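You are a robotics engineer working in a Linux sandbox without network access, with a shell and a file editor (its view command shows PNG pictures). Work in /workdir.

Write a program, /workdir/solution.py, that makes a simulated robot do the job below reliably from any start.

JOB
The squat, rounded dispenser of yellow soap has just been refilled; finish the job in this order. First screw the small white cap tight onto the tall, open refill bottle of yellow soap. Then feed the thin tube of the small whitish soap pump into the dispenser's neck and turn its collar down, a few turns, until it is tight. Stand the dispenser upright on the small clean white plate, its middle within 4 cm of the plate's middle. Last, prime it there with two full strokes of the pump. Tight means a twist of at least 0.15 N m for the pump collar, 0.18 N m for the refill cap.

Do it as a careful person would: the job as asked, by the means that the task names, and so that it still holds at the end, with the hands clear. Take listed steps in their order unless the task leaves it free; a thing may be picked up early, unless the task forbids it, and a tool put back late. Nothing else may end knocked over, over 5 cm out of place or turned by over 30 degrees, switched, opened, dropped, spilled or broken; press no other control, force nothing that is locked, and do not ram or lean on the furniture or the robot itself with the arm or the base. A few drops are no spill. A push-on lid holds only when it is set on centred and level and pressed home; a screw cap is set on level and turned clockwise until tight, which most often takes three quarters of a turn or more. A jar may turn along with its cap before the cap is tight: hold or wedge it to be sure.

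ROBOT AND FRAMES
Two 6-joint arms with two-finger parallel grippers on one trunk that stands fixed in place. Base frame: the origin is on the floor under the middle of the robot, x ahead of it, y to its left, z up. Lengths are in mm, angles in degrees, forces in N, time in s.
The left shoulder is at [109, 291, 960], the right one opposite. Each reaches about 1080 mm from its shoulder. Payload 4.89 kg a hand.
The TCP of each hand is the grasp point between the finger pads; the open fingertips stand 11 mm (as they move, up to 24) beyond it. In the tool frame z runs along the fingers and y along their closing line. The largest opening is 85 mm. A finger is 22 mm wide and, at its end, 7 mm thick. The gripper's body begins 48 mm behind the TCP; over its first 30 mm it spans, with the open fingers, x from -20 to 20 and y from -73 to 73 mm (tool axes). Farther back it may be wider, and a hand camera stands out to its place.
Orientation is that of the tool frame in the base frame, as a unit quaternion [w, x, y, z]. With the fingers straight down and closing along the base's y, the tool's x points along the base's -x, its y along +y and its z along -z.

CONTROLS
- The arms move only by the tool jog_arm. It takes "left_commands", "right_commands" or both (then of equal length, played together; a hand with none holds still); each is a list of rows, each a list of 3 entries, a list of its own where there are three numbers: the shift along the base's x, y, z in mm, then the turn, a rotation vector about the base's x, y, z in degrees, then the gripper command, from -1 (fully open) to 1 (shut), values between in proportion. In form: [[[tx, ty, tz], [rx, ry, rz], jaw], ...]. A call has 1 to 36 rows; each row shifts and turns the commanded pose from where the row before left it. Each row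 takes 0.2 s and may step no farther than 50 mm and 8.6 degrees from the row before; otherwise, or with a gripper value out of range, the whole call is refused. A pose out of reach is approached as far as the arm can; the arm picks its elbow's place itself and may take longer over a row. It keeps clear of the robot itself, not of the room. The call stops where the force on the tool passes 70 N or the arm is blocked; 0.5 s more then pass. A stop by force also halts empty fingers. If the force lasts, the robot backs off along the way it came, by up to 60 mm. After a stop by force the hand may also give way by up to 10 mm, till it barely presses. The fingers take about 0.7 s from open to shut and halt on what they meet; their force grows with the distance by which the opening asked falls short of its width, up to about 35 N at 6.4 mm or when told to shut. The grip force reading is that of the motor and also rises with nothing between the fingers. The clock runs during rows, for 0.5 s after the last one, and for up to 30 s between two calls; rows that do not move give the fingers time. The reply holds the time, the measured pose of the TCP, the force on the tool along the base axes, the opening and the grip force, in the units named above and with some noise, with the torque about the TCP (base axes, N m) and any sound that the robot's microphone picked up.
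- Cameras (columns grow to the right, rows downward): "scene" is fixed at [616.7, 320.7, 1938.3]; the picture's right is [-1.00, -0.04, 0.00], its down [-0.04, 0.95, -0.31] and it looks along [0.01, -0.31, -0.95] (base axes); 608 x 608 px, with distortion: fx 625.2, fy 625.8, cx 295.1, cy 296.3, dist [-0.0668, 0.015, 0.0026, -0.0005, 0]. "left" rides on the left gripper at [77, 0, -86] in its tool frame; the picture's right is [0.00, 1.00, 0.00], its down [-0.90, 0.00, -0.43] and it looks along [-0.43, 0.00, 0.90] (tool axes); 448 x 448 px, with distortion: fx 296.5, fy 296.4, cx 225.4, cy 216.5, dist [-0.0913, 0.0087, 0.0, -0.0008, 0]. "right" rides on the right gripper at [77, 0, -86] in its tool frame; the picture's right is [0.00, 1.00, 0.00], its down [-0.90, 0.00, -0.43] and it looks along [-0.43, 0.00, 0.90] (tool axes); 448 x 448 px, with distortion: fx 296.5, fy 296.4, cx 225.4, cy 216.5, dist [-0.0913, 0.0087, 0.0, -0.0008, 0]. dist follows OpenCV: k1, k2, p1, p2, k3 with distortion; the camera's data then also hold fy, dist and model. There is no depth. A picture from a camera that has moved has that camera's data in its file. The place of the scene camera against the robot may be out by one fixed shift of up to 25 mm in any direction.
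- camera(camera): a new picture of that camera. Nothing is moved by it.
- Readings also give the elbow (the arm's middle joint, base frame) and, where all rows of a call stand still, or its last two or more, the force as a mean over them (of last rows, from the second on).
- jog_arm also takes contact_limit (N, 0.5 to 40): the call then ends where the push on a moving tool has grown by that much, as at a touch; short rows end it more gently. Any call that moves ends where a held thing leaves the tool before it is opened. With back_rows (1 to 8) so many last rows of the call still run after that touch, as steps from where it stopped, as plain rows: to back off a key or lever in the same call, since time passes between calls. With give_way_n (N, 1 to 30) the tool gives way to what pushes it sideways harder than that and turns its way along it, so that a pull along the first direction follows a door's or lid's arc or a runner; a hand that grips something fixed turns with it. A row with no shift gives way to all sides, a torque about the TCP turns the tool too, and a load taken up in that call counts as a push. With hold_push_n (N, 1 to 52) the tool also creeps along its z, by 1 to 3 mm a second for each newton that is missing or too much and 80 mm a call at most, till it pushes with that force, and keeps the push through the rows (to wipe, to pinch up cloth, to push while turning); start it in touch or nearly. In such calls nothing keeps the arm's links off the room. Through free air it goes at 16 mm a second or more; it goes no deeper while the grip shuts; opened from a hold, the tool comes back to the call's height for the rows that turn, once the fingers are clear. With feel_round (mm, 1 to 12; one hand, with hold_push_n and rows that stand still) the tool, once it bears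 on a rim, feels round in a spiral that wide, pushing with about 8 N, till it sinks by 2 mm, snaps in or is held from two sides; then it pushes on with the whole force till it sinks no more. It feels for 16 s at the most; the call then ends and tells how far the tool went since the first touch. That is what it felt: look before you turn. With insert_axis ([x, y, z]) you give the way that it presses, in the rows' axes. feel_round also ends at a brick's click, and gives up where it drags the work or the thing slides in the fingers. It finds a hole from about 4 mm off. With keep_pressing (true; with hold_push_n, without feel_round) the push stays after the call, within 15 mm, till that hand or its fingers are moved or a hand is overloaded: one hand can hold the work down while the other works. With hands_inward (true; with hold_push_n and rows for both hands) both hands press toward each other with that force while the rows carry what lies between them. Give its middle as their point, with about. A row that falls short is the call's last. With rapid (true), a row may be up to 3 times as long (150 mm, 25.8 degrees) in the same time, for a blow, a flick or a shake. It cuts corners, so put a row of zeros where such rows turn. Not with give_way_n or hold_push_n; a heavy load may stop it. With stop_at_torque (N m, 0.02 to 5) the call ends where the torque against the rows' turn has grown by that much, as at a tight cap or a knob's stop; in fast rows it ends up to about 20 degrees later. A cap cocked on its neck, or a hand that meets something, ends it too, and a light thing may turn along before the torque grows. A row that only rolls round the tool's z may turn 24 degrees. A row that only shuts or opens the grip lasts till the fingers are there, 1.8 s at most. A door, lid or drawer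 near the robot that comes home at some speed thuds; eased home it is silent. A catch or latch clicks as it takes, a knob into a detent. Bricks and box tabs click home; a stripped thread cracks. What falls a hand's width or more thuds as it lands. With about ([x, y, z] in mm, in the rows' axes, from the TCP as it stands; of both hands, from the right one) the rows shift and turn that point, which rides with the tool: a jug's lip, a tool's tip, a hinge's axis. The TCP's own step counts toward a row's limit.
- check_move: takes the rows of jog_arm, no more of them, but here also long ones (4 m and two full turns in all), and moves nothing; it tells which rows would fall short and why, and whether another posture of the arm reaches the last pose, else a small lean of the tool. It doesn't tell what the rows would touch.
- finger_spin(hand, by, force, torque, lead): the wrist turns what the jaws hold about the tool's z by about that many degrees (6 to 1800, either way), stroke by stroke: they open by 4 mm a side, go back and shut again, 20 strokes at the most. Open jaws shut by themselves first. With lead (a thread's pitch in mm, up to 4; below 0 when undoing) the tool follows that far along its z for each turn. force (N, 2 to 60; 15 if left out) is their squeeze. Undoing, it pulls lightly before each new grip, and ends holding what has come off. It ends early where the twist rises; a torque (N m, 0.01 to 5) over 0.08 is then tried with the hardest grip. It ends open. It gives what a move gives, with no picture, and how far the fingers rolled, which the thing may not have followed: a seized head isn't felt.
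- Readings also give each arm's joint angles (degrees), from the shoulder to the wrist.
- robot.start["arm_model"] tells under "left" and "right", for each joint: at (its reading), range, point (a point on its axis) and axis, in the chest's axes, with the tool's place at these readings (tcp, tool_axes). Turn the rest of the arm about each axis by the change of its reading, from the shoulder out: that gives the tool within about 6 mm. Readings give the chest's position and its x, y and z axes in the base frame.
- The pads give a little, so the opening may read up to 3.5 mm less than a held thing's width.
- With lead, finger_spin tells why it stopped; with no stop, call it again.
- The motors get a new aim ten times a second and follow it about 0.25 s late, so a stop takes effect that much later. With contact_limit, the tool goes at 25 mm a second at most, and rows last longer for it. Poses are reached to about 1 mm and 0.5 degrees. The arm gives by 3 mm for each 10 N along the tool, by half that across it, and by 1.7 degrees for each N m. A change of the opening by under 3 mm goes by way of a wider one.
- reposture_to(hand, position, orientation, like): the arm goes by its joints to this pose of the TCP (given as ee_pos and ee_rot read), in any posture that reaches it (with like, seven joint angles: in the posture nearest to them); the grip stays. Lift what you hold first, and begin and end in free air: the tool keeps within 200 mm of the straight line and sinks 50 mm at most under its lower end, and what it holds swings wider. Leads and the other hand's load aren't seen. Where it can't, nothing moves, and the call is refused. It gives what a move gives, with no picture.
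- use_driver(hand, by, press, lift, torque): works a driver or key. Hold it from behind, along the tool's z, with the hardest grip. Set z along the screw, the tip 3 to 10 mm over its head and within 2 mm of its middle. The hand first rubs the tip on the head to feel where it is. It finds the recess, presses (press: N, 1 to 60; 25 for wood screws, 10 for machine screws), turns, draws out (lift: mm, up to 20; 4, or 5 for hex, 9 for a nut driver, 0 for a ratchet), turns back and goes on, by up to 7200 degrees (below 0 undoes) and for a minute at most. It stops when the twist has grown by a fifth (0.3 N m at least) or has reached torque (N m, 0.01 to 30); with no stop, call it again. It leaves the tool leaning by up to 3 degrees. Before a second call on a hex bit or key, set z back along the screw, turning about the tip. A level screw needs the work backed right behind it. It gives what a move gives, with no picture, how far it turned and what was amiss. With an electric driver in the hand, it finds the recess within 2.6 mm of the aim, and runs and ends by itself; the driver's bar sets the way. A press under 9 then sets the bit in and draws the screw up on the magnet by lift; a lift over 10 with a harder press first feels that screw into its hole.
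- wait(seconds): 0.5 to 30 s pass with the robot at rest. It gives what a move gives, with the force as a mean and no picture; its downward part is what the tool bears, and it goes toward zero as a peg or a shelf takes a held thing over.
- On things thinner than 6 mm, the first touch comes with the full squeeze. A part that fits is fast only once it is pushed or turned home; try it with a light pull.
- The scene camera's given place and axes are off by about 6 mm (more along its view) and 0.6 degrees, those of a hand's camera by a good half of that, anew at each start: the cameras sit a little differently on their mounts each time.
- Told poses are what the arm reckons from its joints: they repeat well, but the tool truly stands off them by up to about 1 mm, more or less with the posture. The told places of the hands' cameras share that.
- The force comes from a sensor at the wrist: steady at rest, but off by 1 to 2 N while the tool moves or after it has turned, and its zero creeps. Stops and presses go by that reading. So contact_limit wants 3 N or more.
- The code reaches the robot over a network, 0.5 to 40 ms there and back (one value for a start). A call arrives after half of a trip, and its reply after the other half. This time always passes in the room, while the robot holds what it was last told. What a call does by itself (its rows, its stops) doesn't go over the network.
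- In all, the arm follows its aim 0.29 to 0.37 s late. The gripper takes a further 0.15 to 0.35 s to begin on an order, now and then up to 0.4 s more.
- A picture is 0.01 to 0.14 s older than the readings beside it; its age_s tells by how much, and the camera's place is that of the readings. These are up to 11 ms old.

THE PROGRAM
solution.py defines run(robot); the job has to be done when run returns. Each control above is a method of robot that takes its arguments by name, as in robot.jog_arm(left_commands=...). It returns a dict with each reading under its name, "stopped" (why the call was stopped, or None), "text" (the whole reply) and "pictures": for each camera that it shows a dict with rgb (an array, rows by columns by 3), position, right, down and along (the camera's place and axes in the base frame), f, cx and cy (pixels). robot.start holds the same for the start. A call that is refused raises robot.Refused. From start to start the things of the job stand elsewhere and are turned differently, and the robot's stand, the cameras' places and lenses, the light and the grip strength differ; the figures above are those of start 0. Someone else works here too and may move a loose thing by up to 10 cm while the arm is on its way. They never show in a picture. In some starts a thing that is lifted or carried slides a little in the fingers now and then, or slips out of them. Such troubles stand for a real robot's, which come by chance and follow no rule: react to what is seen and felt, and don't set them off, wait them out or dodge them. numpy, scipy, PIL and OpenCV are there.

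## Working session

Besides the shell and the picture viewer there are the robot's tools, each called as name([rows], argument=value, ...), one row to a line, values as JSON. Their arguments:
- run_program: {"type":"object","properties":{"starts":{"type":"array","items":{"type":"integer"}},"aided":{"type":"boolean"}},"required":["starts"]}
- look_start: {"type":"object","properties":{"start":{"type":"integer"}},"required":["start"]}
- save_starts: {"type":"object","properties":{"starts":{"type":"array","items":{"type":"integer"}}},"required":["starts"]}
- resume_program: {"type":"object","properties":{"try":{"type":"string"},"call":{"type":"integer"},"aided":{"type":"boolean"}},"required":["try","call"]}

Start 0 reads:
t: 0.0
left_ee_pos: [502.4, 444.7, 1245.2]
left_ee_rot: [0.0, 0.0, 1.0, 0.0]
left_ft_force: [0.0, 0.0, 0.0]
left_moment: [0.0, 0.0, 0.0]
left_width: 85.3
left_finger_force: 0.1
left_joint angles: [-20.8, -7.5, 0.0, 81.8, 74.4, 90.0, -20.8]
left_elbow: [10.9, 394.2, 1380.9]
right_ee_pos: [382.2, -65.6, 1285.3]
right_ee_rot: [0.0, 0.0, 1.0, 0.0]
right_ft_force: [0.0, 0.0, 0.0]
right_moment: [0.0, 0.0, 0.0]
right_width: 85.3
right_finger_force: 0.1
right_joint angles: [31.5, -0.7, 0.0, 69.5, 68.8, 90.0, 31.5]
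right_elbow: [52.0, -417.0, 1384.9]
chest position: [0.0, -0.2, 959.9]
chest axes: [[1.0, -0.0002, 0.0], [0.0002, 1.0, 0.0], [0.0, 0.0, 1.0]]
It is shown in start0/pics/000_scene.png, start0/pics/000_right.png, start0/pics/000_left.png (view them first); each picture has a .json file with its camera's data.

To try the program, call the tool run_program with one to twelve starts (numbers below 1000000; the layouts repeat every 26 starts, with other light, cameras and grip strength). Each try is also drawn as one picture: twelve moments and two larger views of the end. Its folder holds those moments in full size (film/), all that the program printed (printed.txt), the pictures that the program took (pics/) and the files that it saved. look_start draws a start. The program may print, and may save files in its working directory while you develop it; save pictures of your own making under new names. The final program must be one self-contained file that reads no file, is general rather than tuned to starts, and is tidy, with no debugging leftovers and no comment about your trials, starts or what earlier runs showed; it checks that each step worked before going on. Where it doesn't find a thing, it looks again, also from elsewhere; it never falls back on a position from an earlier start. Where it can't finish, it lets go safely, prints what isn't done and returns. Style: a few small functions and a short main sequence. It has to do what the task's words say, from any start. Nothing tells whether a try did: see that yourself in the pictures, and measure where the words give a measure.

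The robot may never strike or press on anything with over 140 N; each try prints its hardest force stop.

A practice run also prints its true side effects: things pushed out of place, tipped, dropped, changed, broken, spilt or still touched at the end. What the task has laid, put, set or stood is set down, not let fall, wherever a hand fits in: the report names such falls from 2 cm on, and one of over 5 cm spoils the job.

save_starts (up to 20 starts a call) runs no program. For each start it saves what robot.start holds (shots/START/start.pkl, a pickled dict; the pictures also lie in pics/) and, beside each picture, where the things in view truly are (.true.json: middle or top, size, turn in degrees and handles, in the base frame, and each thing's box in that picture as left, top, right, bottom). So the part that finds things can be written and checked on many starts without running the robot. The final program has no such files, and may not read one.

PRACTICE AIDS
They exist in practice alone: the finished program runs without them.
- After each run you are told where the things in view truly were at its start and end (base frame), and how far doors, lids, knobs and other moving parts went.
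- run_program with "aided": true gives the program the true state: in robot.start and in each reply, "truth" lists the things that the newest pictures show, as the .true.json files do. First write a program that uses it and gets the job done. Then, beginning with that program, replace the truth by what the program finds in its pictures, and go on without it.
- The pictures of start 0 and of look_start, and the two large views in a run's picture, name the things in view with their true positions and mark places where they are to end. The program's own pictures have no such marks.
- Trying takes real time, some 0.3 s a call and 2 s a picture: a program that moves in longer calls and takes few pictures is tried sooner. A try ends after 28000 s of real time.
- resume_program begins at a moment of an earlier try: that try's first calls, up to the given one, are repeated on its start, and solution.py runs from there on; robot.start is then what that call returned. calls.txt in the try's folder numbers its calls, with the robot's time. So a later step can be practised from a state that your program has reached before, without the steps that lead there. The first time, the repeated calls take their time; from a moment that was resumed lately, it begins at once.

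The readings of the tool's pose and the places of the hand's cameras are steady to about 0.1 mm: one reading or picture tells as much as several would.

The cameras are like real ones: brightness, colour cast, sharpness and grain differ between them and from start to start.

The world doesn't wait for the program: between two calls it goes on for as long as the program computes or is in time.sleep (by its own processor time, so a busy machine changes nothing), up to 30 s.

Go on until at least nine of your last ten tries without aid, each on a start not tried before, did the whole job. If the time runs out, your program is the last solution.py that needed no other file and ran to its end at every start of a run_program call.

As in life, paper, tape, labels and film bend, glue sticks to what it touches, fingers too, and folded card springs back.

```bash
cd /workdir && ls -laR . | head -50 && for f in start0/pics/*.json; do echo $f; cat $f; echo; done; nproc; free -g; python3 -V; pip list 2>/dev/null
```

```text
.:
total 16
drwxr-xr-x  4 agent agent 4096 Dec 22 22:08 .
drwxr-xr-x 22 root  root  4096 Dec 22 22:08 ..
drwxr-xr-x  2 agent agent 4096 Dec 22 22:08 pics
drwxr-xr-x  3 agent agent 4096 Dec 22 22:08 start0

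./pics:
total 8
drwxr-xr-x 2 agent agent 4096 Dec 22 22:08 .
drwxr-xr-x 4 agent agent 4096 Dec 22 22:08 ..

./start0:
total 12
drwxr-xr-x 3 agent agent 4096 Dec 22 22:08 .
drwxr-xr-x 4 agent agent 4096 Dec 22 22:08 ..
drwxr-xr-x 2 agent agent 4096 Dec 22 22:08 pics

./start0/pics:
total 1084
drwxr-xr-x 2 agent agent   4096 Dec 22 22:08 .
drwxr-xr-x 3 agent agent   4096 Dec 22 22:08 ..
-rw-r--r-- 1 agent agent    268 Jan  1  1970 000_left.json
-rw-r--r-- 1 agent agent 251321 Jan  1  1970 000_left.png
-rw-r--r-- 1 agent agent    269 Jan  1  1970 000_right.json
-rw-r--r-- 1 agent agent 275592 Jan  1  1970 000_right.png
-rw-r--r-- 1 agent agent    275 Jan  1  1970 000_scene.json
-rw-r--r-- 1 agent agent 553427 Jan  1  1970 000_scene.png
start0/pics/000_left.json
{"position": [424.8, 444.4, 1332.1], "right": [0.0006, 1.0, -0.0], "down": [0.9031, -0.0005, 0.4294], "along": [0.4294, -0.0002, -0.9031], "f": 296.5, "cx": 225.4, "cy": 216.5, "fy": 296.4, "dist": [-0.0913, 0.0087, 0.0, -0.0008, 0], "model": "radial", "age_s": 0.102}
start0/pics/000_right.json
{"position": [305.2, -66.5, 1370.1], "right": [0.0003, 1.0, 0.0002], "down": [0.9027, -0.0003, 0.4304], "along": [0.4304, 0.0002, -0.9027], "f": 296.5, "cx": 225.4, "cy": 216.5, "fy": 296.4, "dist": [-0.0913, 0.0087, 0.0, -0.0008, 0], "model": "radial", "age_s": 0.124}
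start0/pics/000_scene.json
{"position": [616.7, 320.7, 1938.3], "right": [-0.9992, -0.0402, 0.0], "down": [-0.0382, 0.9486, -0.3141], "along": [0.0126, -0.3138, -0.9494], "f": 625.2, "cx": 295.1, "cy": 296.3, "fy": 625.8, "dist": [-0.0668, 0.015, 0.0026, -0.0005, 0], "model": "radial", "age_s": 0.126}
2
               total        used        free      shared  buff/cache   available
Mem:               3           0           3           0           0           3
Swap:              0           0           0
Python 3.13.15
```

View /workdir/start0/pics/000_scene.png

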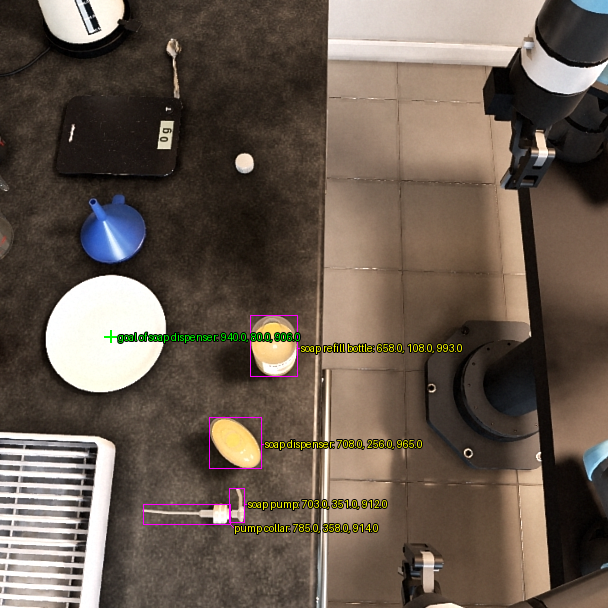

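View /workdir/start0/pics/000_right.png

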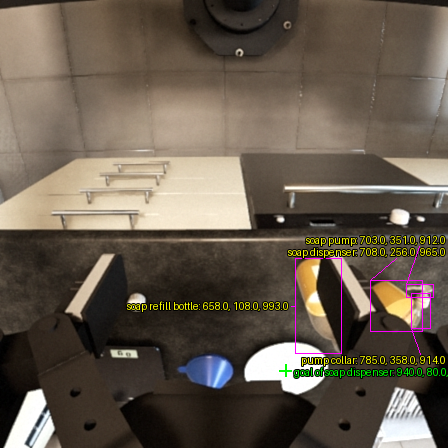

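View /workdir/start0/pics/000_left.png

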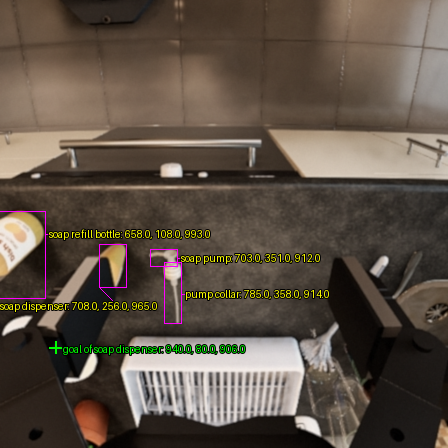

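save_starts(starts=[0,1,2,3,4,5,6,7,8,9,10,11,12,13,14,15,16,17,18,19])

```text
shots/0: start.pkl, pics/000_scene.true.json, pics/000_right.true.json, pics/000_left.true.json
shots/1: start.pkl, pics/000_scene.true.json, pics/000_right.true.json, pics/000_left.true.json
shots/2: start.pkl, pics/000_scene.true.json, pics/000_right.true.json, pics/000_left.true.json
shots/3: start.pkl, pics/000_scene.true.json, pics/000_right.true.json, pics/000_left.true.json
shots/4: start.pkl, pics/000_scene.true.json, pics/000_right.true.json, pics/000_left.true.json
shots/5: start.pkl, pics/000_scene.true.json, pics/000_right.true.json, pics/000_left.true.json
shots/6: start.pkl, pics/000_scene.true.json, pics/000_right.true.json, pics/000_left.true.json
shots/7: start.pkl, pics/000_scene.true.json, pics/000_right.true.json, pics/000_left.true.json
shots/8: start.pkl, pics/000_scene.true.json, pics/000_right.true.json, pics/000_left.true.json
shots/9: start.pkl, pics/000_scene.true.json, pics/000_right.true.json, pics/000_left.true.json
shots/10: start.pkl, pics/000_scene.true.json, pics/000_right.true.json, pics/000_left.true.json
shots/11: start.pkl, pics/000_scene.true.json, pics/000_right.true.json, pics/000_left.true.json
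shots/12: start.pkl, pics/000_scene.true.json, pics/000_right.true.json, pics/000_left.true.json
shots/13: start.pkl, pics/000_scene.true.json, pics/000_right.true.json, pics/000_left.true.json
shots/14: start.pkl, pics/000_scene.true.json, pics/000_right.true.json, pics/000_left.true.json
shots/15: start.pkl, pics/000_scene.true.json, pics/000_right.true.json, pics/000_left.true.json
shots/16: start.pkl, pics/000_scene.true.json, pics/000_right.true.json, pics/000_left.true.json
shots/17: start.pkl, pics/000_scene.true.json, pics/000_right.true.json, pics/000_left.true.json
shots/18: start.pkl, pics/000_scene.true.json, pics/000_right.true.json, pics/000_left.true.json
shots/19: start.pkl, pics/000_scene.true.json, pics/000_right.true.json, pics/000_left.true.json
```

save_starts(starts=[20,21,22,23,24,25,26,27,28,29,30,31,32,33,34,35,36,37,38,39])

```text
shots/20: start.pkl, pics/000_scene.true.json, pics/000_right.true.json, pics/000_left.true.json
shots/21: start.pkl, pics/000_scene.true.json, pics/000_right.true.json, pics/000_left.true.json
shots/22: start.pkl, pics/000_scene.true.json, pics/000_right.true.json, pics/000_left.true.json
shots/23: start.pkl, pics/000_scene.true.json, pics/000_right.true.json, pics/000_left.true.json
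shots/24: start.pkl, pics/000_scene.true.json, pics/000_right.true.json, pics/000_left.true.json
shots/25: start.pkl, pics/000_scene.true.json, pics/000_right.true.json, pics/000_left.true.json
shots/26: start.pkl, pics/000_scene.true.json, pics/000_right.true.json, pics/000_left.true.json
shots/27: start.pkl, pics/000_scene.true.json, pics/000_right.true.json, pics/000_left.true.json
shots/28: start.pkl, pics/000_scene.true.json, pics/000_right.true.json, pics/000_left.true.json
shots/29: start.pkl, pics/000_scene.true.json, pics/000_right.true.json, pics/000_left.true.json
shots/30: start.pkl, pics/000_scene.true.json, pics/000_right.true.json, pics/000_left.true.json
shots/31: start.pkl, pics/000_scene.true.json, pics/000_right.true.json, pics/000_left.true.json
shots/32: start.pkl, pics/000_scene.true.json, pics/000_right.true.json, pics/000_left.true.json
shots/33: start.pkl, pics/000_scene.true.json, pics/000_right.true.json, pics/000_left.true.json
shots/34: start.pkl, pics/000_scene.true.json, pics/000_right.true.json, pics/000_left.true.json
shots/35: start.pkl, pics/000_scene.true.json, pics/000_right.true.json, pics/000_left.true.json
shots/36: start.pkl, pics/000_scene.true.json, pics/000_right.true.json, pics/000_left.true.json
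shots/37: start.pkl, pics/000_scene.true.json, pics/000_right.true.json, pics/000_left.true.json
shots/38: start.pkl, pics/000_scene.true.json, pics/000_right.true.json, pics/000_left.true.json
shots/39: start.pkl, pics/000_scene.true.json, pics/000_right.true.json, pics/000_left.true.json
```

```bash
cd /workdir && cat shots/0/pics/000_scene.true.json; echo; ls shots/0/pics; python3 -c "
import pickle,numpy as np, cv2, scipy
print(cv2.__version__, scipy.__version__, np.__version__)
s=pickle.load(open('shots/0/start.pkl','rb'))
for k,v in s.items():
    if k=='pictures':
        for c,p in v.items(): print(c,{a:(b if a!='rgb' else b.shape) for a,b in p.items()})
    else: print(k,v)
"; python3 -c "import torch" ; python3 -c "import sklearn"; python3 -c "import matplotlib"; which gcc g++ cc; python3 -c "import numba"
```

```text
{"time_s": 0.0, "things": [{"name": "soap refill bottle", "centre": [658.0, 108.0, 993.0], "size": [67.0, 66.0, 186.0], "yaw": -138.0, "tilt": 0, "foot_top_z": [900.0, 1086.0], "box": [250, 315, 297, 376]}, {"name": "soap dispenser", "centre": [708.0, 256.0, 965.0], "size": [91.0, 48.0, 131.0], "yaw": 139.0, "tilt": 0, "foot_top_z": [900.0, 1031.0], "box": [209, 417, 261, 468]}, {"name": "side plate", "top": [940.0, 80.0, 906.0], "size": [117.0, 117.0], "yaw": -90.0}, {"name": "soap pump", "centre": [703.0, 351.0, 912.0], "handles": [[697.0, 356.0, 914.0]], "moves": "slides", "axis": [1.0, 0.02, 0.0], "now": -0.0, "shut_open": [0.0, 11.0], "box": [229, 488, 244, 522]}, {"name": "pump collar", "centre": [785.0, 358.0, 914.0], "size": [29.0, 29.0, 128.0], "yaw": -89.0, "tilt": 90, "foot_top_z": [894.0, 934.0], "box": [143, 504, 230, 524]}]}
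000_left.json
000_left.png
000_left.true.json
000_right.json
000_right.png
000_right.true.json
000_scene.json
000_scene.png
000_scene.true.json
4.12.0 1.16.1 2.3.5
stopped None
text t: 0.0
left_ee_pos: [502.4, 444.7, 1245.2]
left_ee_rot: [0.0, 0.0, 1.0, 0.0]
left_ft_force: [0.0, 0.0, 0.0]
left_moment: [0.0, 0.0, 0.0]
left_width: 85.3
left_finger_force: 0.1
left_joint angles: [-20.8, -7.5, 0.0, 81.8, 74.4, 90.0, -20.8]
left_elbow: [10.9, 394.2, 1380.9]
right_ee_pos: [382.2, -65.6, 1285.3]
right_ee_rot: [0.0, 0.0, 1.0, 0.0]
right_ft_force: [0.0, 0.0, 0.0]
right_moment: [0.0, 0.0, 0.0]
right_width: 85.3
right_finger_force: 0.1
right_joint angles: [31.5, -0.7, 0.0, 69.5, 68.8, 90.0, 31.5]
right_elbow: [52.0, -417.0, 1384.9]
chest position: [0.0, -0.2, 959.9]
chest axes: [[1.0, -0.0002, 0.0], [0.0002, 1.0, 0.0], [0.0, 0.0, 1.0]]
t 0.0
left_ee_pos [502.4, 444.7, 1245.2]
left_ee_rot [0.0, 0.0, 1.0, 0.0]
left_ft_force [0.0, 0.0, 0.0]
left_moment [0.0, 0.0, 0.0]
left_width 85.3
left_finger_force 0.1
left_joint angles [-20.8, -7.5, 0.0, 81.8, 74.4, 90.0, -20.8]
left_elbow [10.9, 394.2, 1380.9]
right_ee_pos [382.2, -65.6, 1285.3]
right_ee_rot [0.0, 0.0, 1.0, 0.0]
right_ft_force [0.0, 0.0, 0.0]
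right_moment [0.0, 0.0, 0.0]
right_width 85.3
right_finger_force 0.1
right_joint angles [31.5, -0.7, 0.0, 69.5, 68.8, 90.0, 31.5]
right_elbow [52.0, -417.0, 1384.9]
chest position [0.0, -0.2, 959.9]
chest axes [[1.0, -0.0002, 0.0], [0.0002, 1.0, 0.0], [0.0, 0.0, 1.0]]
scene {'position': array([ 616.7,  320.7, 1938.3]), 'right': array([-0.9992, -0.0402,  0.    ]), 'down': array([-0.0382,  0.9486, -0.3141]), 'along': array([ 0.0126, -0.3138, -0.9494]), 'f': 625.2, 'cx': 295.1, 'cy': 296.3, 'fy': 625.8, 'dist': array([-0.0668,  0.015 ,  0.0026, -0.0005,  0.    ]), 'model': 'radial', 'age_s': 0.126, 'rgb': (608, 608, 3)}
right {'position': array([ 305.2,  -66.5, 1370.1]), 'right': array([3.e-04, 1.e+00, 2.e-04]), 'down': array([ 9.027e-01, -3.000e-04,  4.304e-01]), 'along': array([ 4.304e-01,  2.000e-04, -9.027e-01]), 'f': 296.5, 'cx': 225.4, 'cy': 216.5, 'fy': 296.4, 'dist': array([-0.0913,  0.0087,  0.    , -0.0008,  0.    ]), 'model': 'radial', 'age_s': 0.124, 'rgb': (448, 448, 3)}
left {'position': array([ 424.8,  444.4, 1332.1]), 'right': array([ 6.e-04,  1.e+00, -0.e+00]), 'down': array([ 9.031e-01, -5.000e-04,  4.294e-01]), 'along': array([ 4.294e-01, -2.000e-04, -9.031e-01]), 'f': 296.5, 'cx': 225.4, 'cy': 216.5, 'fy': 296.4, 'dist': array([-0.0913,  0.0087,  0.    , -0.0008,  0.    ]), 'model': 'radial', 'age_s': 0.102, 'rgb': (448, 448, 3)}
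arm_model {'left': {'at': [-20.82, -7.46, 0.0, 81.82, 74.36, 90.02, -20.84], 'range': [[-170.0, 170.0], [-95.0, 112.0], [0.0, 0.0], [2.0, 164.0], [-66.0, 273.0], [-170.0, 170.0], [-175.0, 175.0]], 'point': [[60.0, 420.0, 0.0], [109.0, 291.0, 0.0], [109.0, 291.0, 0.0], [10.9, 393.8, 421.4], [363.7, 528.0, 527.1], [408.9, 409.3, 527.1], [502.3, 444.8, 427.1]], 'axis': [[0.0, 0.0, -1.0], [-0.3554, 0.9347, 0.0], [0.0, 0.0, 0.0], [-0.3554, 0.9347, 0.0], [0.3554, -0.9347, 0.0], [0.9347, 0.3554, 0.0], [0.0002, -0.0003, 1.0]], 'slides': [False, False, False, False, False, False, False], 'tcp': [502.3, 444.9, 285.0], 'tool_axes': [[-1.0, 0.0003, 0.0002], [0.0003, 1.0, 0.0003], [-0.0002, 0.0003, -1.0]]}, 'right': {'at': [31.48, -0.75, 0.0, 69.47, 68.78, 90.0, 31.49], 'range': [[-170.0, 170.0], [-95.0, 112.0], [0.0, 0.0], [2.0, 164.0], [-66.0, 273.0], [-170.0, 170.0], [-175.0, 175.0]], 'point': [[60.0, -420.0, 0.0], [-12.1, -302.3, 0.0], [-12.1, -302.3, 0.0], [51.6, -416.9, 425.0], [363.1, -226.2, 567.2], [296.8, -117.9, 567.2], [382.2, -65.6, 467.3]], 'axis': [[0.0, 0.0, 1.0], [-0.5221, 0.8529, 0.0], [0.0, 0.0, 0.0], [-0.5221, 0.8529, 0.0], [0.5221, -0.8529, 0.0], [-0.8529, -0.5221, -0.0009], [0.0008, 0.0005, -1.0]], 'slides': [False, False, False, False, False, False, False], 'tcp': [382.3, -65.6, 325.2], 'tool_axes': [[-1.0, 0.0003, -0.0008], [0.0003, 1.0, 0.0005], [0.0008, 0.0005, -1.0]]}}Traceback (most recent call last):
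  File "<string>", line 1, in <module>
    import torch
ModuleNotFoundError: No module named 'torch'
Traceback (most recent call last):
  File "<string>", line 1, in <module>
    import sklearn
ModuleNotFoundError: No module named 'sklearn'
Traceback (most recent call last):
  File "<string>", line 1, in <module>
    import matplotlib
ModuleNotFoundError: No module named 'matplotlib'
which: no gcc in (/usr/local/sbin:/usr/local/bin:/usr/sbin:/usr/bin:/sbin:/bin)
which: no g++ in (/usr/local/sbin:/usr/local/bin:/usr/sbin:/usr/bin:/sbin:/bin)
which: no cc in (/usr/local/sbin:/usr/local/bin:/usr/sbin:/usr/bin:/sbin:/bin)
Traceback (most recent call last):
  File "<string>", line 1, in <module>
    import numba
ModuleNotFoundError: No module named 'numba'
```

```bash
cd /workdir && mkdir -p v && python3 -c "
import pickle,numpy as np, cv2
for b in range(0,27,9):
    ims=[]
    for i in range(b,b+9):
        s=pickle.load(open(f'shots/{i}/start.pkl','rb'))
        im=s['pictures']['scene']['rgb'][:,:,::-1].copy()
        cv2.putText(im,str(i),(500,40),0,1,(0,255,0),2)
        ims.append(im)
    cv2.imwrite(f'v/m{b}.png',np.vstack([np.hstack(ims[k:k+3]) for k in (0,3,6)]))
"
```

```text
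(no output)
```

View /workdir/v/m0.png

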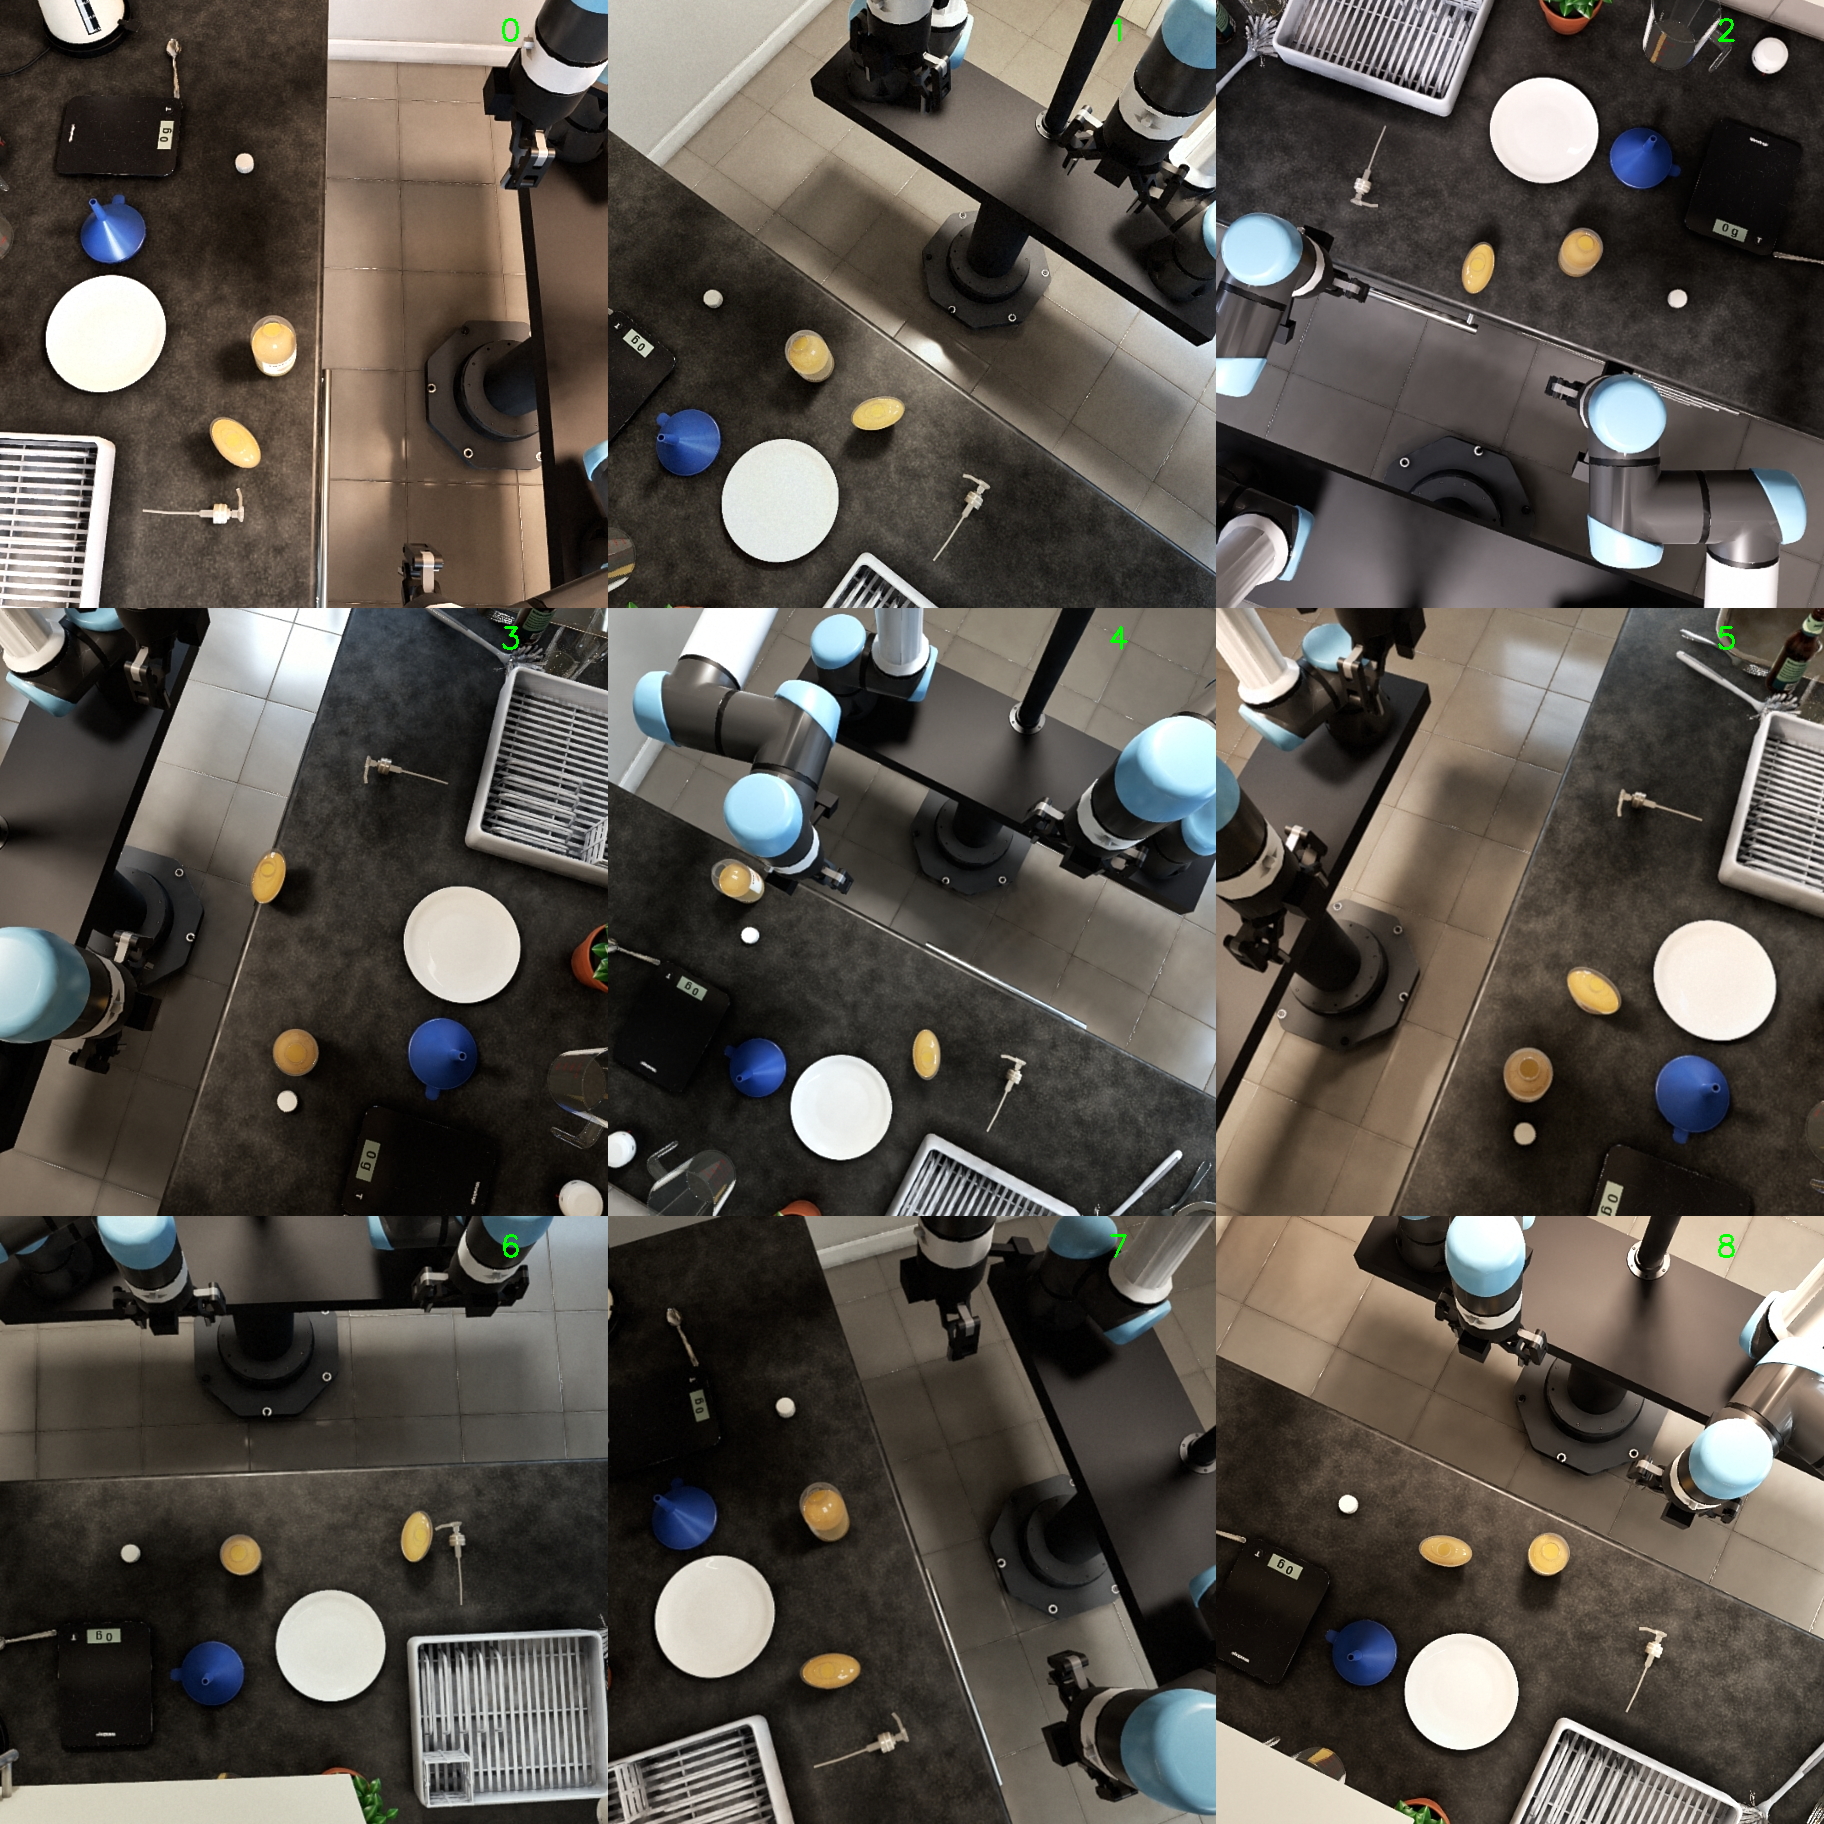

